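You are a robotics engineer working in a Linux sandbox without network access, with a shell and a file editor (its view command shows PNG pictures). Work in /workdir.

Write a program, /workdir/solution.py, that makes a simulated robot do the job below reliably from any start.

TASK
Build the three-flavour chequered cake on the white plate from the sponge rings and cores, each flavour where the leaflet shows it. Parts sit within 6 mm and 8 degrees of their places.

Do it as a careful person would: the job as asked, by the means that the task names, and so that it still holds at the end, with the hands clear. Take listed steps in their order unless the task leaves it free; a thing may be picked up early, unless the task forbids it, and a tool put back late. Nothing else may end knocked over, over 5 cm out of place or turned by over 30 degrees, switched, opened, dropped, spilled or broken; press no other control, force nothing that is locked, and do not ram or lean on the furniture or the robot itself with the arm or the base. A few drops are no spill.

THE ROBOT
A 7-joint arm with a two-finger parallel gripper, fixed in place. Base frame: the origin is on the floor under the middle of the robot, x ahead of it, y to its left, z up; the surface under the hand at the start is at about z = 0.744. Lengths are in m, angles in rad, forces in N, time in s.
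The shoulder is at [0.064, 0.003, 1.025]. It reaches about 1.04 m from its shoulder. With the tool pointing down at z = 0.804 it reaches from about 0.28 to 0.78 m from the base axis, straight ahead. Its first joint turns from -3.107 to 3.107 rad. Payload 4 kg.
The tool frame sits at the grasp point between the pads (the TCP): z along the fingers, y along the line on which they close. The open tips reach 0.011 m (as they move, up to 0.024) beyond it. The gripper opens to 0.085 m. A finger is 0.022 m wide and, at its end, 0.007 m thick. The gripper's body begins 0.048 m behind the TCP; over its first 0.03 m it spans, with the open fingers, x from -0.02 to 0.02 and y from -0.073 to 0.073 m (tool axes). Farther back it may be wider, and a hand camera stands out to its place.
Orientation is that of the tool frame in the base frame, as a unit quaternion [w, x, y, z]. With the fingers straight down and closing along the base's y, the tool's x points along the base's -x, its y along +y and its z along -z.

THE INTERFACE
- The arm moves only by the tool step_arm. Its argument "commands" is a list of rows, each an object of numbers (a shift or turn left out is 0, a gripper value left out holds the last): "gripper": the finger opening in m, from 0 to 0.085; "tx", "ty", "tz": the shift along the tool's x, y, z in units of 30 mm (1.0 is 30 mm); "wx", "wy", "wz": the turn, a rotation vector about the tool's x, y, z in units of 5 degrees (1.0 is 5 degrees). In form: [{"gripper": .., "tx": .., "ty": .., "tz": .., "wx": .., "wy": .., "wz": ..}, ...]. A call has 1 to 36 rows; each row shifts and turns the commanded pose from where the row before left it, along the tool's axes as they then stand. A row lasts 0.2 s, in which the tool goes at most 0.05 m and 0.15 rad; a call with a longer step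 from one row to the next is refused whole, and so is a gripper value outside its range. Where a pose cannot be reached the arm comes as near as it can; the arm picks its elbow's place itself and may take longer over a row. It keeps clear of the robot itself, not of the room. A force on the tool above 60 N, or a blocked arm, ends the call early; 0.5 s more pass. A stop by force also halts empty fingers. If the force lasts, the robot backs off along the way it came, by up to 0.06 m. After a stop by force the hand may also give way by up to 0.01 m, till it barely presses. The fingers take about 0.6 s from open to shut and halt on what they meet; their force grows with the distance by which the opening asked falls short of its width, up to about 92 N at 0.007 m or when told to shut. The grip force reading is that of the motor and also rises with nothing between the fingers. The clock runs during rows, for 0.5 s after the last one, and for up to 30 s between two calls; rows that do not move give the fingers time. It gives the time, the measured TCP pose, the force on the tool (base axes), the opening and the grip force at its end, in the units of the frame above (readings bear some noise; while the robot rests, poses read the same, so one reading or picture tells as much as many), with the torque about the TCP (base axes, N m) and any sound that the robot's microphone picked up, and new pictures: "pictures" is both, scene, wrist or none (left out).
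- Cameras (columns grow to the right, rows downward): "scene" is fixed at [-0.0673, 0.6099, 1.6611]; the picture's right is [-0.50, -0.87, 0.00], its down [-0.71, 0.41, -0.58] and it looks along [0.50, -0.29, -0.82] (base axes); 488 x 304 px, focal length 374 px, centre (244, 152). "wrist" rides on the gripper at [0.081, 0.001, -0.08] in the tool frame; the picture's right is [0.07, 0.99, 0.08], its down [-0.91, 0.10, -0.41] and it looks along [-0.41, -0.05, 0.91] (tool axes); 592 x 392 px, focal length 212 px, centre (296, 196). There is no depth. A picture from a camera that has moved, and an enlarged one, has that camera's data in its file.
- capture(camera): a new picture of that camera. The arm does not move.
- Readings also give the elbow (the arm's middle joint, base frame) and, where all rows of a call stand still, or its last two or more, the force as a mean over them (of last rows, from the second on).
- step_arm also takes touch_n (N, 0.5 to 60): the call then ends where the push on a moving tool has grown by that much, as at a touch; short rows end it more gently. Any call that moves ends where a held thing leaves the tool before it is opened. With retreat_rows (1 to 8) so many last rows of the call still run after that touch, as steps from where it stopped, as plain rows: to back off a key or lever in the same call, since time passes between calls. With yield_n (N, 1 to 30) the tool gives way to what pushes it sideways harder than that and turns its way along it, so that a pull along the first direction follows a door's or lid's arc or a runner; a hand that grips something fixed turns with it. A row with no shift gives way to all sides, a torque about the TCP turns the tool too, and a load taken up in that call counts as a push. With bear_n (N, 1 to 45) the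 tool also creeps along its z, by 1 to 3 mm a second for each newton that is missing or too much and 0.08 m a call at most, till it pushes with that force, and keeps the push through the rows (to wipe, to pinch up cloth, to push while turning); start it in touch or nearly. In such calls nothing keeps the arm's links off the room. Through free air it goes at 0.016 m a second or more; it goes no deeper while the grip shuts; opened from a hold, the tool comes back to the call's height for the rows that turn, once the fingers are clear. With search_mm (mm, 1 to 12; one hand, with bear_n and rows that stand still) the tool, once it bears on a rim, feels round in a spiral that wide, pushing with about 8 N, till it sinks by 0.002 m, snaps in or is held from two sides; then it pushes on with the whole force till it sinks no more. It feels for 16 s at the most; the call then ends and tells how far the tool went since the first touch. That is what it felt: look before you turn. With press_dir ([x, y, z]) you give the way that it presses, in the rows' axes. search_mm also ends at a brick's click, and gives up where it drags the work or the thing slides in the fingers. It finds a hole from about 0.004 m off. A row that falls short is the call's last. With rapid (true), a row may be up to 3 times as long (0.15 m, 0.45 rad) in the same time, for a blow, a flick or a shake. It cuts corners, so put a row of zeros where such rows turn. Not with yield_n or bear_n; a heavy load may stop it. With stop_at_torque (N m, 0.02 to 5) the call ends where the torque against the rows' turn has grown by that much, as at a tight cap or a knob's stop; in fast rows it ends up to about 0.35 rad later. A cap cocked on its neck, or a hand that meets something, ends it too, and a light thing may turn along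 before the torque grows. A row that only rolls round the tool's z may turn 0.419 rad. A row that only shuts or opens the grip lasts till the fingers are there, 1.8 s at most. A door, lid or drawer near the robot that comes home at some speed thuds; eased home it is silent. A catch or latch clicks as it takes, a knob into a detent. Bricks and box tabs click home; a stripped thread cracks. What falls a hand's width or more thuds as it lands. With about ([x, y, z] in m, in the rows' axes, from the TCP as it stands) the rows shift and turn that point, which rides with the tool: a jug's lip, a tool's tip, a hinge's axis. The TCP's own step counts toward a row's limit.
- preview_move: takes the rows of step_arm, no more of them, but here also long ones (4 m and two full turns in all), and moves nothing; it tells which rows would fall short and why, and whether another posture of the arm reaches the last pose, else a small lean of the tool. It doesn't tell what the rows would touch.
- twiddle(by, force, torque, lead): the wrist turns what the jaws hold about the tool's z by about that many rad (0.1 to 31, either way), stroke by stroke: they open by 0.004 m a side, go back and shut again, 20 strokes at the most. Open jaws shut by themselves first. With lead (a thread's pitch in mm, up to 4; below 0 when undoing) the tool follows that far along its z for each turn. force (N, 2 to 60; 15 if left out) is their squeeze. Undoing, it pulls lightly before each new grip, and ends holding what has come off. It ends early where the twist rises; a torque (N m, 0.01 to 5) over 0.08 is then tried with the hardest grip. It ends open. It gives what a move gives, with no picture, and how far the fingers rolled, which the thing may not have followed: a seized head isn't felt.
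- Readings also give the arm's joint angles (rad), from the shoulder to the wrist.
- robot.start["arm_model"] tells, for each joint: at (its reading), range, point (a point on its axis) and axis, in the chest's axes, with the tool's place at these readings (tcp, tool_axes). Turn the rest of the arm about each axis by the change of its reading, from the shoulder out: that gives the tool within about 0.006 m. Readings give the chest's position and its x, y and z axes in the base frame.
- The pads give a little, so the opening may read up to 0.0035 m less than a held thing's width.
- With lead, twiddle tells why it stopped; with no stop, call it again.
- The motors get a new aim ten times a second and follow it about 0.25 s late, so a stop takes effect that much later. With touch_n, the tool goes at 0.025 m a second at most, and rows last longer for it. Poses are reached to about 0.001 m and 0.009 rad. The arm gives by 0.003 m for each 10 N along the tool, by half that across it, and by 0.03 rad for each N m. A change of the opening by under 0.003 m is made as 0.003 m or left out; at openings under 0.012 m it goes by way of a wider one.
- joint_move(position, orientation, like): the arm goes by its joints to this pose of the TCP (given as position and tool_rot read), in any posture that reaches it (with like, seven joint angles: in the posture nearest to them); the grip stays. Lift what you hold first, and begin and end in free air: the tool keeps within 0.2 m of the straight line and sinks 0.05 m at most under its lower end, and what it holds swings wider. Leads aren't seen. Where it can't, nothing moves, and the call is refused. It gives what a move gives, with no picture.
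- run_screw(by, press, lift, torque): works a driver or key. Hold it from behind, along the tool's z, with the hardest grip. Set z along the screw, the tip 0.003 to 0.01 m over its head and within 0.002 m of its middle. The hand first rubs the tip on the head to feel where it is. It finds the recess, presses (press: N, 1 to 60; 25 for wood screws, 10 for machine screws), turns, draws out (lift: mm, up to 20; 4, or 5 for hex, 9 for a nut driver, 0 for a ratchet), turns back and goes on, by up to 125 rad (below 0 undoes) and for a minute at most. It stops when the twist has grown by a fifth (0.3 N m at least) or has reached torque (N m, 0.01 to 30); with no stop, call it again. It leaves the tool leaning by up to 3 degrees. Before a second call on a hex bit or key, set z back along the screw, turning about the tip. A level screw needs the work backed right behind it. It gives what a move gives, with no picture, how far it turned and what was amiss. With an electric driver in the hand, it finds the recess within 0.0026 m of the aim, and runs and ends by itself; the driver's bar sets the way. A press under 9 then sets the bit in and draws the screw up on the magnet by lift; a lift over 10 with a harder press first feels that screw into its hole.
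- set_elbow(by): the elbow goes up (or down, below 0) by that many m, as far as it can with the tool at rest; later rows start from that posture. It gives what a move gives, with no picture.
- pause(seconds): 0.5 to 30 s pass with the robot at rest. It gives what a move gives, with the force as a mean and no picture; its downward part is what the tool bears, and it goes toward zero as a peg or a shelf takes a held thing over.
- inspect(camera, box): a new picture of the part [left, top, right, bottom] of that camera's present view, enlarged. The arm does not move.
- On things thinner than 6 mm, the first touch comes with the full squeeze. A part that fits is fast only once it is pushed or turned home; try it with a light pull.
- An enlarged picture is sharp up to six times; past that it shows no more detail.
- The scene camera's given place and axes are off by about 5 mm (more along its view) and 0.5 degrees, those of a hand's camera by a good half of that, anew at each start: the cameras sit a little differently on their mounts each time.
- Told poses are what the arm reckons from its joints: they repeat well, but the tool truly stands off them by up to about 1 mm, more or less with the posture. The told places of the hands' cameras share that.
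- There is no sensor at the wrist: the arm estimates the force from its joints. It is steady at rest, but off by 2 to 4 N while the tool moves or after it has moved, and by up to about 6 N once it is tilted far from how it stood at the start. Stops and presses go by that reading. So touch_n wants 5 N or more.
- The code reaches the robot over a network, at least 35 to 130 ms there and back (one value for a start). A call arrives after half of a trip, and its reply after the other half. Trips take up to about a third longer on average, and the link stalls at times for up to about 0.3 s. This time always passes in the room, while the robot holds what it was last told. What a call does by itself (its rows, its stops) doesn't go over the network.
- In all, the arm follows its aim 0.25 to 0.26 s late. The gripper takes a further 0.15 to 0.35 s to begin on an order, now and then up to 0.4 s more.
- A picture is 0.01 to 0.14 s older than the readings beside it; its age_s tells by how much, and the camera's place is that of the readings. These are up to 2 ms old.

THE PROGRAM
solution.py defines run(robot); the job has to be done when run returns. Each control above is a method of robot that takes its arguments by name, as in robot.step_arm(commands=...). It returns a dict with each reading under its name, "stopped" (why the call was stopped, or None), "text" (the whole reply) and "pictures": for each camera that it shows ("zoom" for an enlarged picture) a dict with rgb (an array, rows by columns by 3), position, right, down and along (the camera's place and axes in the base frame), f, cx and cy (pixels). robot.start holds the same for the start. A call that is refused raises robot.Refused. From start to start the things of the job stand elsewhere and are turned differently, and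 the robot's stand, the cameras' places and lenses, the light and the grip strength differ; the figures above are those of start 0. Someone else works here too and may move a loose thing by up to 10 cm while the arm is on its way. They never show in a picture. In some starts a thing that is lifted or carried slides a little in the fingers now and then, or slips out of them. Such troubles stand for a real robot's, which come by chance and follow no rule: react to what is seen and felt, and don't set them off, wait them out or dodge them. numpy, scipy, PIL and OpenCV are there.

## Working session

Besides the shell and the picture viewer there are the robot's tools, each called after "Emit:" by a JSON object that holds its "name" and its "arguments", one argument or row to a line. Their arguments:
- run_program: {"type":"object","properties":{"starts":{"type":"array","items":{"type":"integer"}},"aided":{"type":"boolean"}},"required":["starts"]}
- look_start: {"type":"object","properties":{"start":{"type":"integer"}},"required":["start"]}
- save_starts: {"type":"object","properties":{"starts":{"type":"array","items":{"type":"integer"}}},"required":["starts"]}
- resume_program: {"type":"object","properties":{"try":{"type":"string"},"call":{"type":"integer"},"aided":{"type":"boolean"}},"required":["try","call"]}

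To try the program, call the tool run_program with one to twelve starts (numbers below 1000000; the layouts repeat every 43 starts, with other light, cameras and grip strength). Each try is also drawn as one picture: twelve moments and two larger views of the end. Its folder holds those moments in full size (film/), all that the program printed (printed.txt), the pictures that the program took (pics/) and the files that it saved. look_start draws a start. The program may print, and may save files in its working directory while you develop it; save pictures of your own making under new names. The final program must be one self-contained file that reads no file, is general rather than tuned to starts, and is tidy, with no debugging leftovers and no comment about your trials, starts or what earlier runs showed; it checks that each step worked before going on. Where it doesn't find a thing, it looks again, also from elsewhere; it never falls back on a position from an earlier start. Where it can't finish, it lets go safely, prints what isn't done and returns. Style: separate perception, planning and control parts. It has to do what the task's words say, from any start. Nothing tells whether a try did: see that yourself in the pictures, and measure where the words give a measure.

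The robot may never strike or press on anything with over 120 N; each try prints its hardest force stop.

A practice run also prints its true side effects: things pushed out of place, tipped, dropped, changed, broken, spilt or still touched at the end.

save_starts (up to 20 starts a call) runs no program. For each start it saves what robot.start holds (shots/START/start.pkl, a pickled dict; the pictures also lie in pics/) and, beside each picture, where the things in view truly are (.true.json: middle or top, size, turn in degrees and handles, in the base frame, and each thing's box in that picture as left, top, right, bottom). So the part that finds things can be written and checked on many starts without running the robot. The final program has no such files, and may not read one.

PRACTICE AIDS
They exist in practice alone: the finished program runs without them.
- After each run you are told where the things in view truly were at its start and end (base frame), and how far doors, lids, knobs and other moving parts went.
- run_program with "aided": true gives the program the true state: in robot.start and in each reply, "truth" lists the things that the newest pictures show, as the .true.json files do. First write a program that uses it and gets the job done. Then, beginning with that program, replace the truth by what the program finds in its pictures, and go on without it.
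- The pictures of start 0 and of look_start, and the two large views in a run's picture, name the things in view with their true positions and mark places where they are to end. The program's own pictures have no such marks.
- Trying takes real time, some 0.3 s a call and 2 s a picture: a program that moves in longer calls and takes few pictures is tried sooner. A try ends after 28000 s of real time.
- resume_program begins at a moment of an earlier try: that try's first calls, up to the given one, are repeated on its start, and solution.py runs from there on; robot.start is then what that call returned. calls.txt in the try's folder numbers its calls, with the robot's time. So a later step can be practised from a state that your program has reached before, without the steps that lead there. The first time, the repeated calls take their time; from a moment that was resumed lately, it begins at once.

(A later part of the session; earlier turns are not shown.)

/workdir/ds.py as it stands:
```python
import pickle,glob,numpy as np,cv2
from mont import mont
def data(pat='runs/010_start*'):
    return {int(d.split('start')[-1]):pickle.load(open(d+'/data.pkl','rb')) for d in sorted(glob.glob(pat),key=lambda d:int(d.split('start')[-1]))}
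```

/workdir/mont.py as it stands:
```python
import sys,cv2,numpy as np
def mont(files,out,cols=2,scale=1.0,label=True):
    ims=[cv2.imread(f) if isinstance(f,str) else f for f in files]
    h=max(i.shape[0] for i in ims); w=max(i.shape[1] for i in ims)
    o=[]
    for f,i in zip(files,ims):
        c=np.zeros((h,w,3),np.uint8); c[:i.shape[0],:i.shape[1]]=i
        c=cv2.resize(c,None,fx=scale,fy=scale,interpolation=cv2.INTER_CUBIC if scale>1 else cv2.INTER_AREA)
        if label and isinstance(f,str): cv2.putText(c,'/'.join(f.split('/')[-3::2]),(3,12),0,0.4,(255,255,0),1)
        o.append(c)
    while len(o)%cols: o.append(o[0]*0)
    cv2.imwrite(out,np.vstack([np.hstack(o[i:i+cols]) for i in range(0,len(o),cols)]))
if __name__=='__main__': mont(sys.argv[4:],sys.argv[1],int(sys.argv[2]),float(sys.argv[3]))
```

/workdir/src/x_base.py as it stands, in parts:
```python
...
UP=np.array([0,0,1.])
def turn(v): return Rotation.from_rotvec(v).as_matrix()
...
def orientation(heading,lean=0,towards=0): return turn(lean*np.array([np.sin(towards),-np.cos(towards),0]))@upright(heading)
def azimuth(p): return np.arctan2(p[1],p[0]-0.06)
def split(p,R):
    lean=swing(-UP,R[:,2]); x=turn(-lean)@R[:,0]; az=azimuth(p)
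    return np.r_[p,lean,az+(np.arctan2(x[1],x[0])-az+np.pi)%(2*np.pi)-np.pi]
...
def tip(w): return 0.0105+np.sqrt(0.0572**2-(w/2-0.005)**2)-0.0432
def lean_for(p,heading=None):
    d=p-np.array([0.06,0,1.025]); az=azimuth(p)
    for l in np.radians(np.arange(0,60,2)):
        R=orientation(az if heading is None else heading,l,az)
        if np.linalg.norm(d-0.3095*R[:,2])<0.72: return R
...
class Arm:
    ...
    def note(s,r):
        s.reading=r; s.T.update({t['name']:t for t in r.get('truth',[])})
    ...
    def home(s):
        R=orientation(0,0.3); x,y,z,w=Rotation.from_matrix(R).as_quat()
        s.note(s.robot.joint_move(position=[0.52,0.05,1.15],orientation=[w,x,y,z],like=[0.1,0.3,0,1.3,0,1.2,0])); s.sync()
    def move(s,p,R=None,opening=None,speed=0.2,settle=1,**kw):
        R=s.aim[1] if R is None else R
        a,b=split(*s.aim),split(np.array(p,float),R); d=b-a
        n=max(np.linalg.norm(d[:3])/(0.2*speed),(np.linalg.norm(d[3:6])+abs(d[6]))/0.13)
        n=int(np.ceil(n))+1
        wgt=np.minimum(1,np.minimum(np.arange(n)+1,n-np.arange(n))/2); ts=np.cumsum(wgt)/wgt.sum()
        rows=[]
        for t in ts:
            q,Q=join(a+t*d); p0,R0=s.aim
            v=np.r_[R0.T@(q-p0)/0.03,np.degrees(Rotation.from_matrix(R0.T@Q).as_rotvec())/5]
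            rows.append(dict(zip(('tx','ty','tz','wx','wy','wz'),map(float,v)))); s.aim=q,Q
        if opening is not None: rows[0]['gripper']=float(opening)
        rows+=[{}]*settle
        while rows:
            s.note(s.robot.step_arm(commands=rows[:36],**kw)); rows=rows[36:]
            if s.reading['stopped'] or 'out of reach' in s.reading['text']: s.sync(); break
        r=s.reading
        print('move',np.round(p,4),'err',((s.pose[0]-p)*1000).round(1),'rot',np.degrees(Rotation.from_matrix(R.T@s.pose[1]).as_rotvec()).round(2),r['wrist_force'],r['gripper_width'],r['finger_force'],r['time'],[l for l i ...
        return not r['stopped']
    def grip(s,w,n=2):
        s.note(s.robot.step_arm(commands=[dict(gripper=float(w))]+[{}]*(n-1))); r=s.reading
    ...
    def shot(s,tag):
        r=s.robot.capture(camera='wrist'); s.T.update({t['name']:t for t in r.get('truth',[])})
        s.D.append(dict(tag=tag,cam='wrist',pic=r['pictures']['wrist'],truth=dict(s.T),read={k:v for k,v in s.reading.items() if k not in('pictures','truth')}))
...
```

Emit:
{"name": "run_program", "arguments": {
  "starts": [0,19,27],
  "aided": true
}}

```text
start 0: the program ran to its end; ended at 465 s after 310 calls; force stops 0; side effects: none; picture: runs/011_start0/film.png
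truly, at the start (base frame, m): cake plate middle [0.555, 0.298, 0.768], turned -67.0 degrees; large cocoa sponge ring middle [0.512, 0.462, 0.773], turned -126.0 degrees; small lemon sponge ring middle [0.35, 0.498, 0.773], turned -166.0 degrees; cherry sponge core middle [0.338, 0.286, 0.773], turned -62.0 degrees; large lemon sponge ring middle [0.574, 0.104, 0.773], turned 72.0 degrees; small cherry sponge ring middle [0.512, -0.043, 0.773], turned 98.0 degrees; cocoa sponge core middle [0.413, 0.338, 0.773], turned 136.0 degrees; large cherry sponge ring middle [0.414, 0.655, 0.773], turned 39.0 degrees; small cocoa sponge ring middle [0.396, -0.021, 0.773], turned -170.0 degrees; lemon sponge core middle [0.683, -0.001, 0.773], turned 122.0 degrees; olive work board middle [0.479, 0.286, 0.752], turned -80.0 degrees
truly, at the end (base frame, m): cake plate middle [0.555, 0.298, 0.768], turned -67.0 degrees; large cocoa sponge ring middle [0.505, 0.462, 0.773], turned -126.0 degrees; small lemon sponge ring middle [0.343, 0.502, 0.773], turned -169.0 degrees; cherry sponge core middle [0.338, 0.286, 0.773], turned -62.0 degrees; large lemon sponge ring middle [0.574, 0.104, 0.773], turned 72.0 degrees; small cherry sponge ring middle [0.512, -0.043, 0.773], turned 98.0 degrees; cocoa sponge core middle [0.413, 0.338, 0.773], turned 136.0 degrees; large cherry sponge ring middle [0.414, 0.655, 0.773], turned 39.0 degrees; small cocoa sponge ring middle [0.396, -0.021, 0.773], turned -170.0 degrees; lemon sponge core middle [0.683, -0.001, 0.773], turned 122.0 degrees; olive work board middle [0.479, 0.286, 0.752], turned -80.0 degrees; cake leaflet middle [0.803, 0.406, 0.876], turned -77.0 degrees
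451.8 []
grip 0.0771 0.0772 0.1 [0.7, -0.2, -0.8] 453.4 []
move [0.504  0.461  0.7928] err [ 0.5  0.8 -0.9] rot [0.   0.   0.03] [0.4, 0.3, -2.1] 0.0772 0.1 454.7 []
RES large s 0.971 depth 18 dw 3 w 77.2 [ 0.  1. 12.] 0 [ 1.  0. 12.] 0 None
move [0.504  0.461  0.7818] err [ 1.   0.7 -0.4] rot [0.   0.   0.03] [1.2, 0.1, -1.7] 0.0772 0.1 461.4 []
grip 0.0521 0.052 0.2 [1.2, 0.2, 0.0] 463.3 []
move [0.504 0.461 0.833] err [0.9 0.3 0. ] rot [-0.04  0.11  0.03] [0.4, -0.2, 1.1] 0.052 0.1 464.9 []

start 19: the program crashed; ended at 108 s after 78 calls; force stops 0; side effects: the hand isn't clear of cake cocoa outer; picture: runs/011_start19/film.png
truly, at the start (base frame, m): cake plate middle [0.679, 0.18, 0.767], turned -98.0 degrees; large lemon sponge ring middle [0.679, 0.366, 0.773], turned 117.0 degrees; small cherry sponge ring middle [0.475, 0.305, 0.773], turned -102.0 degrees; cocoa sponge core middle [0.527, 0.15, 0.773], turned 44.0 degrees; large cherry sponge ring middle [0.532, 0.548, 0.773], turned 172.0 degrees; small cocoa sponge ring middle [0.504, -0.034, 0.773], turned -124.0 degrees; lemon sponge core middle [0.492, 0.083, 0.773], turned 45.0 degrees; large cocoa sponge ring middle [0.664, -0.032, 0.773], turned -58.0 degrees; small lemon sponge ring middle [0.533, -0.17, 0.773], turned 115.0 degrees; cherry sponge core middle [0.683, -0.188, 0.773], turned -174.0 degrees; olive work board middle [0.625, 0.167, 0.75], turned -92.0 degrees
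truly, at the end (base frame, m): cake plate middle [0.679, 0.18, 0.767], turned -98.0 degrees; large lemon sponge ring middle [0.679, 0.366, 0.773], turned 117.0 degrees; small cherry sponge ring middle [0.463, 0.3, 0.77], turned -101.0 degrees; cocoa sponge core middle [0.527, 0.15, 0.773], turned 44.0 degrees; large cherry sponge ring middle [0.532, 0.548, 0.773], turned 172.0 degrees; small cocoa sponge ring middle [0.504, -0.034, 0.773], turned -124.0 degrees; lemon sponge core middle [0.492, 0.083, 0.773], turned 45.0 degrees; large cocoa sponge ring middle [0.662, -0.036, 0.773], turned -56.0 degrees; small lemon sponge ring middle [0.533, -0.17, 0.773], turned 115.0 degrees; cherry sponge core middle [0.683, -0.188, 0.773], turned -174.0 degrees; olive work board middle [0.625, 0.167, 0.75], turned -92.0 degrees; cake leaflet middle [0.94, 0.192, 0.874], turned -87.0 degrees
3] [0.9, -0.2, -0.6] 0.0628 0.0 79.3 []
move [ 0.663 -0.034  0.833] err [-0.5 -0.7 -0.2] rot [-0.11  0.12 -0.13] [0.8, 0.0, 0.2] 0.0628 0.0 80.5 []
move [ 0.663  -0.034   0.7908] err [-0.8 -0.6 -0.4] rot [-0.11  0.   -0.13] [0.3, -0.4, 0.6] 0.0628 0.2 82.5 []
grip 0.0807 0.0808 0.1 [0.5, -0.3, 2.0] 84.2 []
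move [ 0.663  -0.034   0.8028] err [ 0.2 -0.5  0. ] rot [-0.11  0.12 -0.13] [-1.4, -0.7, 0.2] 0.0808 0.1 85.6 []
RES large s 1.081 depth 8 dw -4 w 80.8 [-1. -1.  0.] 0 [-1. -1.  0.] 0 None
move [ 0.663  -0.034   0.8028] err [ 0.2 -0.7 -0.3] rot [-0.11  0.   -0.13] [-1.4, -0.7, 0.2] 0.0808 0.1 86.7 []
grip 0.0627 0.0628 0.0 [-1.4, -0.7, 0.2] 88.1 []
move [ 0.663 -0.034  0.833] err [-0.2 -1.  -0.1] rot [-0.11  0.12 -0.13] [-1.5, -0.9, -1.8] 0.0628 0.1 89.6 []
move [ 0.662 -0.035  0.833] err [-0.4 -0.6 -0.1] rot [-0.11  0.   -0.23] [-1.1, 0.5, -1.2] 0.0628 0.0 90.8 []
move [ 0.662  -0.035   0.7891] err [-0.7 -0.8 -0.6] rot [-0.11  0.   -0.23] [0.5, -0.6, 1.1] 0.0628 0.1 92.6 []
grip 0.0847 0.0853 0.0 [0.4, -0.4, 3.6] 94.2 []
move [ 0.662  -0.035   0.8011] err [ 0.1 -1.  -0.7] rot [-0.11  0.   -0.23] [-1.5, 0.7, -1.8] 0.0844 0.0 95.7 []
RES large s 1.081 depth 8 dw 0 w 84.4 [ 0. -1.  7.] 0 [-1. -1.  7.] 0 None
move [ 0.662  -0.035   0.7941] err [ 0.1 -1.1 -0.6] rot [-0.11  0.   -0.23] [-1.3, 0.0, -0.8] 0.0844 0.1 101.4 []
grip 0.0627 0.0628 0.1 [-0.7, 0.1, 0.8] 103.0 []
move [ 0.662 -0.035  0.833] err [-0.3 -1.1 -0.4] rot [-0.11  0.   -0.23] [-0.5, 0.2, -0.4] 0.0628 0.0 104.5 []
move [ 0.662 -0.036  0.833] err [-0.3 -0.1 -0.7] rot [-0.11  0.   -0.33] [-0.5, 0.2, -0.4] 0.0628 0.1 105.7 []
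move [ 0.662  -0.036   0.7878] err [-1.  -1.4 -0.6] rot [-0.11  0.   -0.33] [-0.5, -1.4, 0.6] 0.0628 0.1 107.5 []
Traceback (most recent call last):
  File "solution.py", line 78, in run
    a.grip(w)
    ~~~~~~^^^
  File "solution.py", line 57, in grip
    s.note(s.robot.step_arm(commands=[dict(gripper=float(w))]+[{}]*(n-1))); r=s.reading
           ~~~~~~~~~~~~~~~~^^^^^^^^^^^^^^^^^^^^^^^^^^^^^^^^^^^^^^^^^^^^^^
Refused: 0.08768802438001426 is not a number from 0 to 0.085

start 27: the program ran to its end; ended at 464 s after 311 calls; force stops 0; side effects: none; picture: runs/011_start27/film.png
truly, at the start (base frame, m): cake plate middle [0.66, 0.054, 0.763], turned -103.0 degrees; large cocoa sponge ring middle [0.572, 0.418, 0.768], turned -135.0 degrees; small cherry sponge ring middle [0.612, -0.292, 0.768], turned -52.0 degrees; lemon sponge core middle [0.796, -0.278, 0.76], turned 16.0 degrees; large cherry sponge ring middle [0.69, -0.147, 0.768], turned 99.0 degrees; small lemon sponge ring middle [0.5, -0.127, 0.768], turned -12.0 degrees; cocoa sponge core middle [0.49, 0.003, 0.768], turned 130.0 degrees; large lemon sponge ring middle [0.67, 0.268, 0.768], turned 96.0 degrees; small cocoa sponge ring middle [0.525, 0.275, 0.768], turned 122.0 degrees; cherry sponge core middle [0.553, -0.22, 0.768], turned -38.0 degrees
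truly, at the end (base frame, m): cake plate middle [0.66, 0.054, 0.763], turned -103.0 degrees; large cocoa sponge ring middle [0.572, 0.418, 0.768], turned -135.0 degrees; small cherry sponge ring middle [0.612, -0.292, 0.768], turned -52.0 degrees; lemon sponge core middle [0.796, -0.278, 0.759], turned 16.0 degrees; large cherry sponge ring middle [0.69, -0.147, 0.768], turned 99.0 degrees; small lemon sponge ring middle [0.496, -0.126, 0.768], turned -6.0 degrees; cocoa sponge core middle [0.49, 0.003, 0.768], turned 130.0 degrees; large lemon sponge ring middle [0.676, 0.254, 0.768], turned 91.0 degrees; small cocoa sponge ring middle [0.525, 0.275, 0.768], turned 122.0 degrees; cherry sponge core middle [0.553, -0.22, 0.768], turned -38.0 degrees; olive work board middle [0.609, 0.064, 0.748], turned -87.0 degrees; cake leaflet middle [0.937, -0.02, 0.871], turned -86.0 degrees
0726 0.0733 0.0 [1.1, -0.9, -1.2] 453.4 []
move [0.675  0.256  0.7887] err [ 2.5 -0.8 -1.4] rot [-0.04  0.22  0.  ] [0.5, -1.1, -1.3] 0.0733 0.1 454.8 []
RES large s 0.924 depth 18 dw 3 w 73.3 [ 1. -2. 13.] 2 [ 1. -2. 13.] 2 None
move [0.675  0.256  0.7777] err [ 2.1 -0.8 -1.9] rot [-0.04  0.22  0.  ] [0.4, -1.5, -0.7] 0.0733 0.1 460.8 []
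grip 0.0476 0.0479 0.0 [0.1, -0.5, 2.0] 462.4 []
move [0.675 0.256 0.828] err [ 1.8 -0.7 -0.7] rot [-0.04  0.22  0.  ] [-0.1, -0.7, -0.7] 0.0479 0.1 464.0 []
```

```bash
cd /workdir && grep -h RES runs/011_start*/printed.txt | cut -c5-120; grep -h move runs/011_start27/printed.txt | awk 'NR%9==0' | cut -c1-110; grep -v '\[\]$' runs/011_start*/printed.txt | grep -v RES | cut -c1-300 | head
```

```text
small s 0.971 depth 8 dw -16 w 10.0 [0. 0. 0.] 0 [0. 0. 0.] 0 None
small s 0.971 depth 8 dw -12 w 14.0 [0. 0. 0.] 0 [0. 0. 0.] 0 None
small s 0.971 depth 8 dw -8 w 18.5 [0. 0. 0.] 0 [0. 0. 0.] 0 None
small s 0.971 depth 8 dw -4 w 22.7 [-1.  0.  0.] 0 [-1.  0.  0.] 0 None
small s 0.971 depth 8 dw 0 w 26.8 [-1.  1. 11.] 0 [ 0.  1. 11.] 0 None
small s 0.971 depth 8 dw 3 w 29.6 [ 0.  0. 10.] 0 [ 0.  1. 11.] 0 None
small s 0.971 depth 13 dw -16 w 10.8 [0. 0. 0.] 0 [0. 0. 0.] 0 None
small s 0.971 depth 13 dw -12 w 14.8 [-1.  1.  0.] 0 [-1.  1.  0.] 0 None
small s 0.971 depth 13 dw -8 w 18.5 [-1.  0. 12.] 0 [-1.  0. 12.] 0 None
small s 0.971 depth 13 dw -4 w 22.7 [-1.  0. 12.] 0 [-1.  1. 12.] 0 None
small s 0.971 depth 13 dw 0 w 26.4 [ 0.  0. 12.] 0 [-1.  0. 12.] 0 None
small s 0.971 depth 13 dw 3 w 29.6 [-1.  0. 12.] 0 [-1.  0. 12.] 0 None
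small s 0.971 depth 18 dw -16 w 10.4 [0. 0. 0.] 0 [0. 0. 0.] 0 None
small s 0.971 depth 18 dw -12 w 14.8 [-1.  0.  0.] 0 [-1.  0.  0.] 0 None
small s 0.971 depth 18 dw -8 w 18.9 [ 0.  0. 12.] 0 [-1.  0. 11.] 0 None
small s 0.971 depth 18 dw -4 w 22.7 [ 0.  0. 12.] 0 [ 0.  0. 12.] 0 None
small s 0.971 depth 18 dw 0 w 26.8 [-1.  0. 12.] 0 [-1.  0. 12.] 0 None
small s 0.971 depth 18 dw 3 w 30.0 [ 0.  0. 11.] 0 [ 0.  0. 12.] 0 None
large s 0.971 depth 8 dw -16 w 58.0 [0. 0. 0.] 0 [0. 0. 0.] 0 None
large s 0.971 depth 8 dw -12 w 61.6 [0. 0. 0.] 0 [0. 0. 0.] 0 None
large s 0.971 depth 8 dw -8 w 66.8 [0. 1. 0.] 0 [0. 1. 0.] 0 None
large s 0.971 depth 8 dw -4 w 70.9 [0. 1. 0.] 0 [0. 1. 0.] 0 None
large s 0.971 depth 8 dw 0 w 74.4 [0. 0. 9.] 0 [0. 0. 9.] 0 None
large s 0.971 depth 8 dw 3 w 77.2 [0. 1. 6.] 6 [-4. -3.  0.] 0 None
large s 0.971 depth 13 dw -16 w 58.0 [0. 0. 0.] 0 [0. 0. 0.] 0 None
large s 0.971 depth 13 dw -12 w 62.0 [-1.  0.  0.] 0 [-1.  0.  0.] 0 None
large s 0.971 depth 13 dw -8 w 66.0 [ 0.  1. 12.] 0 [ 0.  1. 11.] 0 None
large s 0.971 depth 13 dw -4 w 69.9 [ 0.  1. 12.] 0 [ 0.  1. 13.] 0 None
large s 0.971 depth 13 dw 0 w 74.0 [ 0.  1. 12.] 0 [-2. -2.  0.] 0 None
large s 0.971 depth 13 dw 3 w 76.8 [0. 0. 0.] 0 [0. 0. 0.] 0 None
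large s 0.971 depth 18 dw -16 w 58.4 [0. 0. 0.] 0 [0. 0. 0.] 0 None
large s 0.971 depth 18 dw -12 w 62.0 [ 0.  1. 12.] 0 [ 0.  1. 12.] 0 None
large s 0.971 depth 18 dw -8 w 66.0 [ 0.  1. 12.] 0 [ 0.  0. 12.] 0 None
large s 0.971 depth 18 dw -4 w 69.6 [ 0.  1. 11.] 0 [ 0.  1. 12.] 0 None
large s 0.971 depth 18 dw 0 w 74.7 [ 1.  1. 11.] 0 [ 0.  1. 11.] 0 None
large s 0.971 depth 18 dw 3 w 77.2 [ 0.  1. 12.] 0 [ 1.  0. 12.] 0 None
small s 1.081 depth 8 dw -16 w 16.4 [0. 0. 0.] 0 [0. 0. 0.] 0 None
small s 1.081 depth 8 dw -12 w 20.4 [ 0. -1.  0.] 0 [ 0. -1.  0.] 0 None
small s 1.081 depth 8 dw -8 w 24.4 [-1. -2.  0.] 0 [-1. -2.  0.] 0 None
small s 1.081 depth 8 dw -4 w 28.4 [-2. -2.  0.] 10 [-2. -2.  0.] 10 None
large s 1.081 depth 8 dw -16 w 68.8 [0. 0. 0.] 0 [0. 0. 0.] 0 None
large s 1.081 depth 8 dw -12 w 72.8 [ 0. -1.  0.] 0 [ 0. -1.  0.] 0 None
large s 1.081 depth 8 dw -8 w 76.8 [-1. -1.  0.] 0 [-1. -1.  0.] 0 None
large s 1.081 depth 8 dw -4 w 80.8 [-1. -1.  0.] 0 [-1. -1.  0.] 0 None
large s 1.081 depth 8 dw 0 w 84.4 [ 0. -1.  7.] 0 [-1. -1.  7.] 0 None
small s 0.924 depth 8 dw -16 w 8.7 [0. 0. 0.] 0 [0. 0. 0.] 0 None
small s 0.924 depth 8 dw -12 w 12.5 [0. 0. 0.] 0 [0. 0. 0.] 0 None
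small s 0.924 depth 8 dw -8 w 15.6 [0. 0. 0.] 0 [0. 0. 0.] 0 None
small s 0.924 depth 8 dw -4 w 19.8 [0. 0. 0.] 0 [0. 0. 0.] 0 None
small s 0.924 depth 8 dw 0 w 23.6 [ 0.  0. 10.] 0 [ 0.  0. 10.] 0 None
small s 0.924 depth 8 dw 3 w 26.2 [0. 1. 9.] 0 [-1.  0. 10.] 0 None
small s 0.924 depth 13 dw -16 w 8.7 [0. 0. 0.] 0 [0. 0. 0.] 0 None
small s 0.924 depth 13 dw -12 w 11.8 [0. 0. 0.] 0 [0. 0. 0.] 0 None
small s 0.924 depth 13 dw -8 w 16.0 [-1.  0. 12.] 0 [ 0.  0. 12.] 0 None
small s 0.924 depth 13 dw -4 w 20.1 [ 0.  0. 12.] 0 [ 0.  0. 12.] 0 None
small s 0.924 depth 13 dw 0 w 24.3 [ 0.  0. 12.] 0 [-1.  1. 11.] 0 None
small s 0.924 depth 13 dw 3 w 27.7 [-1.  0. 12.] 0 [ 0.  0. 12.] 0 None
small s 0.924 depth 18 dw -16 w 7.6 [0. 0. 0.] 0 [0. 0. 0.] 0 None
small s 0.924 depth 18 dw -12 w 11.8 [0. 0. 0.] 0 [0. 0. 0.] 0 None
small s 0.924 depth 18 dw -8 w 15.2 [ 0.  0. 12.] 0 [ 0.  0. 12.] 0 None
small s 0.924 depth 18 dw -4 w 19.8 [ 0.  0. 12.] 0 [ 0.  0. 12.] 0 None
small s 0.924 depth 18 dw 0 w 24.3 [ 0.  0. 11.] 0 [ 0.  1. 11.] 0 None
small s 0.924 depth 18 dw 3 w 27.7 [-1.  0. 12.] 0 [-1.  0. 13.] 0 None
large s 0.924 depth 8 dw -16 w 53.6 [0. 0. 0.] 0 [0. 0. 0.] 0 None
large s 0.924 depth 8 dw -12 w 57.8 [0. 0. 0.] 0 [0. 0. 0.] 0 None
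large s 0.924 depth 8 dw -8 w 61.6 [ 0. -1.  0.] 0 [ 0. -1.  0.] 0 None
large s 0.924 depth 8 dw -4 w 65.7 [ 0. -1.  0.] 0 [ 0. -1.  0.] 0 None
large s 0.924 depth 8 dw 0 w 69.2 [2. 0. 8.] 0 [2. 0. 7.] 0 None
large s 0.924 depth 8 dw 3 w 73.7 [ 1. -1.  0.] 0 [ 1. -1.  0.] 0 None
large s 0.924 depth 13 dw -16 w 53.6 [0. 0. 0.] 0 [0. 0. 0.] 0 None
large s 0.924 depth 13 dw -12 w 57.4 [ 0. -1. 12.] 0 [ 0. -1. 12.] 0 None
large s 0.924 depth 13 dw -8 w 61.9 [ 0. -1. 12.] 0 [ 1. -1. 12.] 0 None
large s 0.924 depth 13 dw -4 w 66.1 [ 0. -1. 13.] 1 [ 0. -1. 13.] 1 None
large s 0.924 depth 13 dw 0 w 70.7 [ 1. -1. 15.] 2 [ 1. -1. 15.] 2 None
large s 0.924 depth 13 dw 3 w 73.7 [ 0. -1. 13.] 1 [ 0. -1. 13.] 1 None
large s 0.924 depth 18 dw -16 w 53.6 [0. 0. 0.] 0 [0. 0. 0.] 0 None
large s 0.924 depth 18 dw -12 w 57.4 [ 1. -1. 12.] 0 [ 0. -1. 12.] 0 None
large s 0.924 depth 18 dw -8 w 61.6 [ 1. -2. 13.] 0 [ 0. -1. 12.] 0 None
large s 0.924 depth 18 dw -4 w 65.4 [ 1. -1. 13.] 1 [ 0. -1. 13.] 1 None
large s 0.924 depth 18 dw 0 w 70.3 [ 1. -1. 14.] 1 [ 0. -2. 13.] 1 None
large s 0.924 depth 18 dw 3 w 73.3 [ 1. -2. 13.] 2 [ 1. -2. 13.] 2 None
move [ 0.5   -0.127  0.808] err [ 0.7  0.5 -0.3] rot [0.02 0.11 0.22] [-0.3, -0.2, 0.0] 0.0125 0.0 24.3 []
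move [ 0.5    -0.127   0.8078] err [ 0.1  0.3 -0.1] rot [ 0.11 -0.02  0.22] [-0.3, -1.3, -1.1] 0.0198 0.0 41.4
move [ 0.5    -0.127   0.7954] err [ 0.9 -0.1  0.1] rot [ 0.11 -0.02  0.22] [-0.7, -0.4, 0.3] 0.0015 0.2 61.8 
move [ 0.499 -0.127  0.828] err [0.  0.6 0.3] rot [0.   0.   0.19] [-1.6, -0.4, -1.3] 0.0015 0.0 83.7 []
move [ 0.499 -0.127  0.828] err [0.7 0.1 0.1] rot [0.   0.   0.08] [0.8, -0.9, -0.2] 0.0011 0.0 106.6 []
move [ 0.498  -0.127   0.7916] err [ 0.8  0.4 -0.6] rot [0.13 0.1  0.04] [0.1, -1.2, -0.3] 0.0243 0.1 132.2 []
move [ 0.497 -0.126  0.798] err [ 0.6  0.3 -0.1] rot [0.13 0.1  0.13] [-0.3, -0.3, -1.3] 0.0076 0.1 155.4 []
move [ 0.497 -0.126  0.786] err [ 0.4  0.4 -0.3] rot [ 0.11 -0.02  0.13] [0.1, -1.4, 0.0] 0.0015 0.1 171.8 []
move [ 0.497 -0.126  0.828] err [ 0.1 -0.2 -0.3] rot [0.13 0.1  0.13] [0.2, -1.0, -0.7] 0.0011 0.1 198.9 []
move [ 0.497 -0.126  0.828] err [ 0.4 -0.2 -0. ] rot [0.13 0.1  0.13] [-0.2, -1.1, -0.1] 0.0011 0.0 226.8 []
move [0.67   0.268  0.8029] err [1.1 0.  0.2] rot [-0.02  0.11  0.06] [0.4, -1.6, -0.4] 0.0578 0.1 245.0 []
move [0.67   0.267  0.8008] err [1.7 0.4 0.3] rot [-0.02  0.11 -0.01] [0.4, 0.1, -0.6] 0.0657 0.0 262.8 []
move [0.672  0.266  0.7867] err [1.7 0.  0.2] rot [-0.16  0.2   0.17] [-0.5, -1.1, -0.9] 0.0479 0.0 284.1 []
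move [0.673 0.265 0.828] err [ 1.4 -0.3 -0.1] rot [-0.16  0.2  -0.05] [-1.7, -0.7, 0.1] 0.0475 0.1 302.0 []
move [0.673 0.264 0.828] err [ 1.6 -0.1 -0.3] rot [-0.16  0.2  -0.13] [-1.3, -1.2, -0.6] 0.0479 0.0 330.8 []
move [0.673  0.262  0.7837] err [ 1.7 -0.5 -1. ] rot [-0.16  0.2   0.19] [0.3, -1.7, -1.1] 0.0707 0.1 357.9 []
move [0.673  0.26   0.7937] err [ 1.6 -0.5 -0.6] rot [-0.16  0.2   0.03] [0.0, -1.5, -0.5] 0.0536 0.0 383.4 []
move [0.673  0.259  0.7799] err [ 1.6 -0.8 -1. ] rot [-0.16  0.2  -0.05] [-0.9, -1.3, 0.1] 0.0471 0.1 405.2 []
move [0.674 0.257 0.828] err [ 1.4 -0.8 -0.5] rot [-0.07  0.34  0.12] [-0.8, -2.2, -0.3] 0.0479 0.0 434.1 []
move [0.675 0.256 0.828] err [ 1.8 -0.7 -0.7] rot [-0.04  0.22  0.  ] [-0.1, -0.7, -0.7] 0.0479 0.1 464.0 []
runs/011_start0/printed.txt:                                                                                                                                                                                                                                                                                
runs/011_start19/printed.txt:Traceback (most recent call last):
runs/011_start19/printed.txt:  File "<frozen runpy>", line 203, in _run_module_as_main
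runs/011_start19/printed.txt:  File "<frozen runpy>", line 88, in _run_code
runs/011_start19/printed.txt:    got = runpy.run_path("solution.py")["run"](Robot())
runs/011_start19/printed.txt:  File "solution.py", line 78, in run
runs/011_start19/printed.txt:    a.grip(w)
runs/011_start19/printed.txt:    ~~~~~~^^^
runs/011_start19/printed.txt:  File "solution.py", line 57, in grip
```

```bash
cd /workdir
python3 - <<'EOF'
s=open('/workdir/src/x_base.py').read()
s=s.replace("""        return not r['stopped']
    def grip""","""        if not r['stopped'] and settle:
            (p0,R0),(p1,R1)=s.aim,s.pose
            s.aim=p0+0.4*(p1-p0),R0@turn(0.4*Rotation.from_matrix(R0.T@R1).as_rotvec())
        return not r['stopped']
    def grip""")
open('/workdir/src/x_base.py','w').write(s)
EOF
cat src/x_base.py > solution.py; cat >> solution.py <<'EOF'
def run(robot):
    a=Arm(robot); a.home(); a.shot('over')
    pl=a.c('cake plate')
    for dy,hd in ((-0.22,-0.9),(0,0.0),(0.22,0.9)):
        a.move(pl+[-0.10,dy,0.24],orientation(hd,0.3,hd)); a.shot('survey')
    s=a.T['cake plate']['size'][0]/0.172; h=0.025*s
    floor=a.T['cake plate']['foot_top_z'][0]+0.0085
    F=['cocoa','lemon','cherry']
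    if int(pl[0]*1000)%2: F=F[::-1]
    for layer in range(3):
      prev='cake plate' if layer==0 else 'large %s sponge ring'%F[layer-1]
      for k,(kind,Ri,dw) in enumerate((('large',0.04675,-0.007),('small',0.02375,-0.004),('core',0,0))):
        f=F[(layer+k)%3]; n=f'{f} sponge core' if kind=='core' else f'{kind} {f} sponge ring'
        if Ri: w=2*(np.sqrt((Ri*s)**2-0.011**2)-0.007)+dw; wi=max(0.002,w-0.018); wo=w-0.012; depth=0.0165
        else: w=0.044*s-0.0015; wi=w+0.014; wo=w+0.008; depth=0.009
        c=a.c(n); R=lean_for(c+UP*0.1)
        a.move(c+UP*0.14-[0.03,0,0],R,opening=0.085); a.shot('look '+n); c=a.c(n); R=lean_for(c+UP*0.1)
        a.move(c+UP*0.06,R,opening=wi); a.shot('near '+n); c=a.c(n)
        g=c+UP*(h/2-depth)-R[:,2]*tip(w)
        a.move(g+UP*0.03,speed=0.06); a.move(g,speed=0.06)
        if not a.grip(w): a.note(robot.pause(seconds=1.5))
        a.move(g+UP*0.03,speed=0.08); a.shot('lift '+n)
        print('RES lift',n,((a.c(n)-c)*1e3).round(),a.T[n]['tilt'],'lean',np.degrees(np.arccos(-R[2,2])).round())
        seat=np.r_[a.c(prev)[:2],floor+h*(layer+0.5)]
        a.move(np.r_[g[:2],g[2]+seat[2]-c[2]+h+0.03],speed=0.15)
        p,Q=a.pose; rel=Q.T@(a.c(n)-p)
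        R2=turn(UP*(azimuth(seat)-azimuth(c)))@R
        if a.T[n]['tilt']>3 or R[2,2]<-0.9999: R2=lean_for(seat+UP*0.06) if Ri else R2
        a.move(seat-R2@rel+UP*(h+0.03),R2,speed=0.15); a.shot('above '+n)
        seat[:2]=a.c(prev)[:2]; p,Q=a.pose; rel=Q.T@(a.c(n)-p)
        a.move(seat-R2@rel+UP*((h if k else 0.005)+0.005),R2,speed=0.06); a.shot('mouth '+n)
        print('RES mouth',n,((a.c(n)-seat)*1e3).round(1),a.T[n]['tilt'],'lean',np.degrees(np.arccos(-R2[2,2])).round())
        a.move(seat-R2@rel+UP*(0.001 if Ri else depth+0.002+0.011*np.hypot(*R2[:2,2])),speed=0.03); a.shot('in '+n)
        print('RES in',n,((a.c(n)-seat)*1e3).round(1),a.T[n]['tilt'],a.reading['wrist_force'])
        a.grip(wo)
        a.move(a.aim[0]+UP*0.06,speed=0.1); a.shot('done '+n)
        print('RES done',n,((a.c(n)-seat)*1e3).round(1),a.T[n]['tilt'])
        prev=n
    a.move(a.aim[0]+[-0.05,0,0.08],opening=0.085); a.shot('end')
    pickle.dump(a.D,open('data.pkl','wb'))
    print(' '*2000)
EOF
```

```text
(no output)
```

Emit:
{"name": "run_program", "arguments": {
  "starts": [0,1,9,17],
  "aided": true
}}

```text
start 0: the program ran to its end; ended at 206 s after 181 calls; force stops 0; side effects: none; picture: runs/012_start0/film.png
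truly, at the start (base frame, m): cake plate middle [0.555, 0.298, 0.768], turned -67.0 degrees; large cocoa sponge ring middle [0.512, 0.462, 0.773], turned -126.0 degrees; small lemon sponge ring middle [0.35, 0.498, 0.773], turned -166.0 degrees; cherry sponge core middle [0.338, 0.286, 0.773], turned -62.0 degrees; large lemon sponge ring middle [0.574, 0.104, 0.773], turned 72.0 degrees; small cherry sponge ring middle [0.512, -0.043, 0.773], turned 98.0 degrees; cocoa sponge core middle [0.413, 0.338, 0.773], turned 136.0 degrees; large cherry sponge ring middle [0.414, 0.655, 0.773], turned 39.0 degrees; small cocoa sponge ring middle [0.396, -0.021, 0.773], turned -170.0 degrees; lemon sponge core middle [0.683, -0.001, 0.773], turned 122.0 degrees; olive work board middle [0.479, 0.286, 0.752], turned -80.0 degrees
truly, at the end (base frame, m): cake plate middle [0.555, 0.298, 0.768], turned -67.0 degrees; large cocoa sponge ring middle [0.554, 0.298, 0.83], turned -141.0 degrees; large lemon sponge ring middle [0.554, 0.298, 0.806], turned 91.0 degrees; small cherry sponge ring middle [0.554, 0.299, 0.83], turned 135.0 degrees; large cherry sponge ring middle [0.555, 0.298, 0.782], turned 8.0 degrees; lemon sponge core middle [0.554, 0.299, 0.83], turned 151.0 degrees; olive work board middle [0.479, 0.286, 0.752], turned -80.0 degrees; cake leaflet middle [0.803, 0.406, 0.876], turned -77.0 degrees
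   0.  28.8] 1 lean 0.0
move [0.5545 0.2988 0.8665] err [0.  0.2 0. ] rot [0.11 0.03 0.13] [-0.3, 0.2, -0.5] 0.0416 0.4 201.6 []
RES in lemon sponge core [ 0.   0.  10.8] 1 [-0.3, 0.2, -0.5]
grip 0.0492 0.0497 0.0 [-0.3, 0.2, -0.3] 203.0 []
move [0.5545 0.2989 0.9265] err [0.1 0.  0.3] rot [0.04 0.13 0.08] [0.1, -0.5, -0.4] 0.0497 0.1 204.8 []
RES done lemon sponge core [ 0.   0.  -0.2] 0
move [0.5045 0.2989 1.0066] err [-0.   0.  -0.2] rot [0.02 0.08 0.05] [-0.2, 0.1, 0.9] 0.0852 0.1 206.4 []

start 1: the program ran to its end; ended at 220 s after 182 calls; force stops 0; side effects: none; picture: runs/012_start1/film.png
truly, at the start (base frame, m): cake plate middle [0.634, 0.063, 0.763], turned -109.0 degrees; large cocoa sponge ring middle [0.618, -0.162, 0.769], turned -33.0 degrees; small cherry sponge ring middle [0.476, 0.244, 0.769], turned -158.0 degrees; lemon sponge core middle [0.66, -0.33, 0.769], turned -140.0 degrees; large cherry sponge ring middle [0.672, 0.324, 0.769], turned 51.0 degrees; small lemon sponge ring middle [0.469, -0.203, 0.769], turned 67.0 degrees; cocoa sponge core middle [0.497, 0.086, 0.769], turned 42.0 degrees; large lemon sponge ring middle [0.519, 0.441, 0.769], turned 39.0 degrees; small cocoa sponge ring middle [0.475, -0.068, 0.769], turned 113.0 degrees; cherry sponge core middle [0.461, 0.138, 0.769], turned -77.0 degrees
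truly, at the end (base frame, m): cake plate middle [0.634, 0.063, 0.763], turned -109.0 degrees; large cocoa sponge ring middle [0.634, 0.063, 0.779], turned -11.0 degrees; lemon sponge core middle [0.637, 0.064, 0.832], turned -106.0 degrees; large cherry sponge ring middle [0.636, 0.063, 0.832], turned 29.0 degrees; large lemon sponge ring middle [0.635, 0.063, 0.805], turned 1.0 degrees; small cocoa sponge ring middle [0.636, 0.063, 0.832], turned 128.0 degrees; olive work board middle [0.582, 0.057, 0.747], turned -94.0 degrees; cake leaflet middle [0.907, -0.016, 0.871], turned -87.0 degrees
-1.  31.6] 1 lean 0.0
move [0.6364 0.0623 0.8682] err [ 0.1 -0.3 -0.1] rot [ 0.06  0.07 -0.11] [0.8, 0.5, 0.2] 0.0455 0.7 215.0 []
RES in lemon sponge core [ 1.  -1.  11.6] 1 [0.8, 0.5, 0.2]
grip 0.0536 0.0536 0.1 [0.8, 0.4, 0.3] 216.5 []
move [0.6364 0.0622 0.9281] err [ 0.3 -0.3  0.5] rot [ 0.03  0.16 -0.07] [0.4, 1.2, -1.5] 0.0536 0.2 218.1 []
RES done lemon sponge core [1.  1.  0.6] 0
move [0.5865 0.0621 1.0083] err [0.9 0.4 0.1] rot [ 0.02  0.09 -0.04] [1.1, 1.0, -1.3] 0.0851 0.0 219.8 []

start 9: the program ran to its end; ended at 209 s after 182 calls; force stops 0; side effects: none; picture: runs/012_start9/film.png
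truly, at the start (base frame, m): cake plate middle [0.624, 0.223, 0.771], turned -86.0 degrees; large lemon sponge ring middle [0.587, 0.416, 0.776], turned -8.0 degrees; small cherry sponge ring middle [0.433, 0.324, 0.776], turned 8.0 degrees; cocoa sponge core middle [0.676, -0.084, 0.776], turned -57.0 degrees; large cherry sponge ring middle [0.672, 0.035, 0.776], turned 81.0 degrees; small cocoa sponge ring middle [0.476, 0.084, 0.776], turned -70.0 degrees; lemon sponge core middle [0.449, 0.226, 0.776], turned 123.0 degrees; large cocoa sponge ring middle [0.391, 0.565, 0.776], turned -142.0 degrees; small lemon sponge ring middle [0.587, -0.126, 0.776], turned 64.0 degrees; cherry sponge core middle [0.455, 0.168, 0.776], turned -57.0 degrees; olive work board middle [0.576, 0.223, 0.755], turned -76.0 degrees
truly, at the end (base frame, m): cake plate middle [0.624, 0.223, 0.771], turned -86.0 degrees; large lemon sponge ring middle [0.624, 0.223, 0.811], turned -26.0 degrees; large cherry sponge ring middle [0.624, 0.223, 0.836], turned 100.0 degrees; small cocoa sponge ring middle [0.625, 0.223, 0.836], turned -59.0 degrees; lemon sponge core middle [0.624, 0.224, 0.836], turned 114.0 degrees; large cocoa sponge ring middle [0.624, 0.223, 0.785], turned -180.0 degrees; olive work board middle [0.576, 0.223, 0.755], turned -76.0 degrees; cake leaflet middle [0.904, 0.17, 0.878], turned -78.0 degrees
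0.  30.3] 0 lean 0.0
move [0.6238 0.2213 0.8723] err [ 0.6  0.3 -0.7] rot [-0.03  0.16 -0.13] [1.1, 0.3, 0.5] 0.0429 0.4 204.5 []
RES in lemon sponge core [ 0.   0.  10.3] 1 [1.1, 0.3, 0.5]
grip 0.051 0.0508 0.0 [1.1, 0.3, 0.7] 205.7 []
move [0.6241 0.2214 0.932 ] err [-0.1  0.3  0.2] rot [-0.02  0.09 -0.08] [2.5, 0.3, -0.5] 0.0508 0.0 207.5 []
RES done lemon sponge core [0.  1.  0.3] 0
move [0.574  0.2215 1.0121] err [ 0.6 -0.3  0.3] rot [-0.03  0.17  0.07] [1.5, 0.8, 0.1] 0.0848 0.0 209.2 []

start 17: the program ran to its end; ended at 204 s after 181 calls; force stops 0; side effects: none; picture: runs/012_start17/film.png
truly, at the start (base frame, m): cake plate middle [0.731, -0.082, 0.775], turned -87.0 degrees; large lemon sponge ring middle [0.805, 0.153, 0.78], turned -108.0 degrees; small cherry sponge ring middle [0.608, 0.087, 0.78], turned -60.0 degrees; cocoa sponge core middle [0.573, -0.068, 0.78], turned -122.0 degrees; large cherry sponge ring middle [0.72, -0.283, 0.78], turned -141.0 degrees; small cocoa sponge ring middle [0.546, -0.189, 0.78], turned -171.0 degrees; lemon sponge core middle [0.596, -0.01, 0.78], turned 79.0 degrees; large cocoa sponge ring middle [0.586, 0.248, 0.78], turned -88.0 degrees; small lemon sponge ring middle [0.482, -0.341, 0.78], turned 55.0 degrees; cherry sponge core middle [0.698, -0.444, 0.78], turned -175.0 degrees
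truly, at the end (base frame, m): cake plate middle [0.731, -0.082, 0.775], turned -87.0 degrees; large lemon sponge ring middle [0.732, -0.083, 0.814], turned -126.0 degrees; small cherry sponge ring middle [0.732, -0.082, 0.839], turned -76.0 degrees; large cherry sponge ring middle [0.732, -0.083, 0.789], turned -124.0 degrees; lemon sponge core middle [0.733, -0.082, 0.839], turned 68.0 degrees; large cocoa sponge ring middle [0.732, -0.083, 0.839], turned -120.0 degrees; olive work board middle [0.676, -0.065, 0.759], turned -99.0 degrees; cake leaflet middle [0.959, -0.271, 0.883], turned -106.0 degrees
.  1. 30.] 0 lean nan
move [ 0.7333 -0.0832  0.8754] err [0.2 0.5 0.6] rot [-0.06  0.07 -0.1 ] [0.3, 0.4, 0.8] 0.0425 0.2 198.9 []
RES in lemon sponge core [ 1.  1. 12.] 0 [0.3, 0.4, 0.8]
grip 0.0505 0.0505 0.1 [0.2, 0.5, 1.0] 200.3 []
move [ 0.7334 -0.083   0.9356] err [0.2 0.5 0.5] rot [-0.03  0.16 -0.06] [-0.6, 1.0, 0.3] 0.0505 0.5 202.1 []
RES done lemon sponge core [1. 1. 0.] 0
move [ 0.6835 -0.0828  1.0158] err [-0.1  0.6  0.5] rot [-0.02  0.09 -0.03] [0.8, -1.2, 1.0] 0.0853 0.0 203.7 []
```

```bash
cd /workdir && for s in 0 1 9 17; do echo == $s; grep -h RES runs/012_start$s/printed.txt | sed 's/RES //; s/ sponge ring//; s/ sponge//' | awk '{printf "%s | ", $0} /^done/{print ""}' | sed -E 's/(mouth|in|done) [a-z]+ [a-z]+/\1/g; s/ +/ /g'; grep -v '\[\]$' runs/012_start$s/printed.txt | grep -v RES | cut -c1-250; done
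```

```text
== 0
lift large cherry [-1. 0. 29.] 0 lean 8.0 | mouth [ 0. 0. 10.4] 1 lean 8.0 | in [0. 0. 1.4] 1 [0.8, 0.3, -0.1] | done [0. 0. 0.4] 0 | 
lift small lemon [-1. -1. 30.] 0 lean 0.0 | mouth [ 0. 0. 29.4] 0 lean 0.0 | in [ 0. -1. 0.4] 0 [0.3, 0.1, -0.1] | done [ 0. -1. 0.4] 0 | 
lift cocoa core [ 0. 0. 30.] 0 lean 0.0 | mouth [ 0. 1. 28.4] 0 lean 0.0 | in [ 0. 0. 10.4] 0 [-0.2, 0.3, -0.5] | done [0. 0. 0.4] 0 | 
lift large lemon [-1. 0. 30.] 0 lean 0.0 | mouth [-1. 0. 10.1] 0 lean 0.0 | in [-1. 1. 1.1] 0 [0.6, 0.3, -1.4] | done [-1. 0. 0.1] 0 | 
lift small cocoa [ 0. 0. 29.] 0 lean 0.0 | mouth [ 0. -1. 29.1] 0 lean 0.0 | in [0. 0. 1.1] 0 [0.9, 0.3, -0.1] | done [0. 0. 0.1] 0 | 
lift cherry core [ 0. 0. 30.] 0 lean 0.0 | mouth [ 1. 1. 29.1] 0 lean 0.0 | in [ 0. 0. 10.1] 2 [0.9, -0.7, 1.0] | done [-1. 0. 0.1] 0 | 
lift large cocoa [-1. 0. 31.] 0 lean 0.0 | mouth [1. 0. 9.8] 1 lean 0.0 | in [0. 0. 0.8] 1 [1.2, -0.3, -1.0] | done [ 0. 0. -0.2] 0 | 
lift small cherry [ 0. 0. 30.] 0 lean 0.0 | mouth [ 0. 0. 29.8] 0 lean 0.0 | in [0. 1. 1.8] 0 [0.5, -0.9, 0.3] | done [ 0. 1. -0.2] 0 | 
lift lemon core [ 0. 0. 30.] 0 lean 0.0 | mouth [ 1. 0. 28.8] 1 lean 0.0 | in [ 0. 0. 10.8] 1 [-0.3, 0.2, -0.5] | done [ 0. 0. -0.2] 0 | 
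                                                                                                                                                                                                                                                          
== 1
lift large cocoa [ 0. 0. 30.] 0 lean 0.0 | mouth [0. 0. 9.1] 1 lean 0.0 | in [0. 0. 1.1] 0 [-0.1, 2.8, 0.3] | done [0. 0. 1.1] 0 | 
lift small lemon [ 0. 0. 30.] 0 lean 0.0 | mouth [ 1. 0. 32.1] 1 lean 0.0 | in [1. 0. 1.1] 0 [0.0, 1.6, 0.7] | done [1. 0. 1.1] 0 | 
lift cherry core [ 0. 0. 30.] 0 lean 0.0 | mouth [ 0. 1. 31.1] 0 lean 0.0 | in [ 0. 0. 10.1] 0 [0.0, 0.5, 0.2] | done [1. 0. 1.1] 0 | 
lift large lemon [ 0. 0. 30.] 0 lean 0.0 | mouth [ 1. 1. 10.4] 0 lean 0.0 | in [1. 0. 0.4] 0 [0.6, 0.9, -1.5] | done [1. 0. 0.4] 0 | 
lift small cherry [-1. 0. 30.] 0 lean 0.0 | mouth [ 0. 0. 31.4] 0 lean 0.0 | in [1. 0. 1.4] 0 [1.5, 0.7, 0.9] | done [1. 0. 0.4] 0 | 
lift cocoa core [ 1. 0. 30.] 0 lean 0.0 | mouth [ 0. 0. 31.4] 0 lean 0.0 | in [ 1. 0. 10.4] 0 [-0.2, 0.0, 1.6] | done [0. 0. 0.4] 0 | 
lift large cherry [-1. 0. 30.] 0 lean 0.0 | mouth [0. 0. 9.6] 0 lean 0.0 | in [0. 0. 1.6] 0 [-0.2, -0.1, -0.7] | done [0. 0. 0.6] 0 | 
lift small cocoa [ 0. 0. 29.] 0 lean 0.0 | mouth [ 1. -1. 32.6] 0 lean 0.0 | in [1. 0. 0.6] 0 [-0.7, 1.2, 0.8] | done [1. 0. 0.6] 0 | 
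lift lemon core [ 0. 0. 31.] 0 lean 0.0 | mouth [ 0. -1. 31.6] 1 lean 0.0 | in [ 1. -1. 11.6] 1 [0.8, 0.5, 0.2] | done [1. 1. 0.6] 0 | 
grip 0.0456 0.0459 0.1 [-0.6, 0.9, -0.6] 137.5 ['stopped in row 2: the held thing left the tool; the commanded pose is now the measured one']
                                                                                                                                                                                                                                                          
== 9
lift large cocoa [-1. 0. 30.] 0 lean 0.0 | mouth [ 1. 0. 10.9] 0 lean 0.0 | in [0. 0. 0.9] 0 [0.8, -0.6, -2.1] | done [ 0. 0. -0.1] 0 | 
lift small lemon [ 0. 2. 30.] 0 lean 0.0 | mouth [ 0. 0. 29.9] 0 lean 0.0 | in [1. 0. 0.9] 0 [2.1, 0.3, -0.7] | done [ 1. 0. -0.1] 0 | 
lift cherry core [-1. 1. 29.] 0 lean 0.0 | mouth [ 0. -1. 28.9] 0 lean 0.0 | in [0. 0. 9.9] 0 [0.3, 0.4, 0.6] | done [ 0. -1. -0.1] 0 | 
lift large lemon [-1. 1. 31.] 0 lean 0.0 | mouth [-1. 0. 9.6] 0 lean 0.0 | in [0. 0. 1.6] 0 [2.2, -0.1, -1.2] | done [0. 0. 0.6] 0 | 
lift small cherry [ 0. 1. 30.] 0 lean 0.0 | mouth [ 1. 0. 29.6] 0 lean 0.0 | in [0. 0. 0.6] 0 [1.2, -0.3, -1.9] | done [1. 0. 0.6] 0 | 
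lift cocoa core [ 1. 1. 29.] 0 lean 0.0 | mouth [ 0. 1. 30.6] 0 lean 0.0 | in [ 0. 1. 10.6] 1 [1.5, -1.3, -1.0] | done [0. 0. 0.6] 0 | 
lift large cherry [ 0. 1. 30.] 0 lean 0.0 | mouth [-1. -1. 10.3] 0 lean 0.0 | in [0. 0. 0.3] 0 [2.1, 0.9, -1.3] | done [0. 0. 0.3] 0 | 
lift small cocoa [-1. 1. 30.] 0 lean 0.0 | mouth [ 0. -1. 29.3] 0 lean 0.0 | in [0. 0. 0.3] 0 [2.2, 1.2, -0.5] | done [0. 0. 0.3] 0 | 
lift lemon core [ 0. 1. 30.] 0 lean 0.0 | mouth [ 0. 0. 30.3] 0 lean 0.0 | in [ 0. 0. 10.3] 1 [1.1, 0.3, 0.5] | done [0. 1. 0.3] 0 | 
grip 0.043 0.0429 0.1 [0.6, -0.5, 1.5] 193.6 ['stopped in row 2: the held thing left the tool; the commanded pose is now the measured one']
                                                                                                                                                                                                                                                          
== 17
lift large cherry [ 1. 1. 30.] 0 lean 4.0 | mouth [0. 0. 8.] 0 lean 4.0 | in [ 0. -1. 1.] 0 [1.6, 0.4, 1.6] | done [0. 0. 0.] 0 | 
lift small lemon [ 1. 0. 30.] 0 lean 0.0 | mouth [ 1. 0. 30.] 0 lean 0.0 | in [1. 0. 1.] 1 [-0.7, 0.1, 0.2] | done [1. 0. 0.] 0 | 
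lift cocoa core [ 1. 0. 30.] 0 lean 0.0 | mouth [-1. 0. 29.] 0 lean 0.0 | in [-1. 0. 10.] 0 [0.8, 0.5, 1.4] | done [-1. 0. 0.] 0 | 
lift large lemon [ 0. 0. 30.] 0 lean 12.0 | mouth [ 0. 0. 10.] 0 lean 12.0 | in [0. 0. 1.] 0 [1.2, 0.3, 2.2] | done [0. 0. 0.] 0 | 
lift small cocoa [-1. 1. 30.] 0 lean 0.0 | mouth [ 0. 0. 29.] 0 lean 0.0 | in [0. 0. 1.] 0 [0.1, 0.8, 0.5] | done [0. 0. 0.] 0 | 
lift cherry core [ 1. 0. 30.] 0 lean 14.0 | mouth [ 0. 0. 30.] 0 lean 14.0 | in [ 1. 0. 13.] 0 [-0.1, 0.7, 1.7] | done [0. 0. 0.] 0 | 
lift large cocoa [ 0. 0. 30.] 0 lean 0.0 | mouth [-1. 1. 11.] 0 lean 0.0 | in [0. 0. 1.] 0 [0.7, 0.5, 1.2] | done [0. 0. 0.] 0 | 
lift small cherry [-1. 0. 30.] 0 lean 0.0 | mouth [ 0. 0. 29.] 0 lean 0.0 | in [0. 0. 0.] 0 [-1.0, -0.3, 1.0] | done [0. 0. 0.] 0 | 
lift lemon core [ 0. 0. 31.] 0 lean 0.0 | print('mouth',n,((a.c(n)-seat)*1e3).round(1),a.T[n]['tilt'],'lean',np.degrees(np.arccos(-R2[2,2])).round()) | mouth [ 1. 1. 30.] 0 lean nan | in [ 1. 1. 12.] 0 [0.3, 0.4, 0.8] | done [1. 1. 0.] 0 | 
solution.py:99: RuntimeWarning: invalid value encountered in arccos
                                                                                                                                                                                                                                                          
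```

```bash
cd /workdir && python3 -c "
from ds import *
D=data('runs/012_start*')
o=[]
for e in D[17]:
    if e['tag'].split()[0] in ('lift','above','mouth','done','end') : o.append(e['pic']['rgb'][40:340,80:520,::-1].copy())
mont(o[:24],'v/a.png',4,1.0)
"
```

```text
(no output)
```

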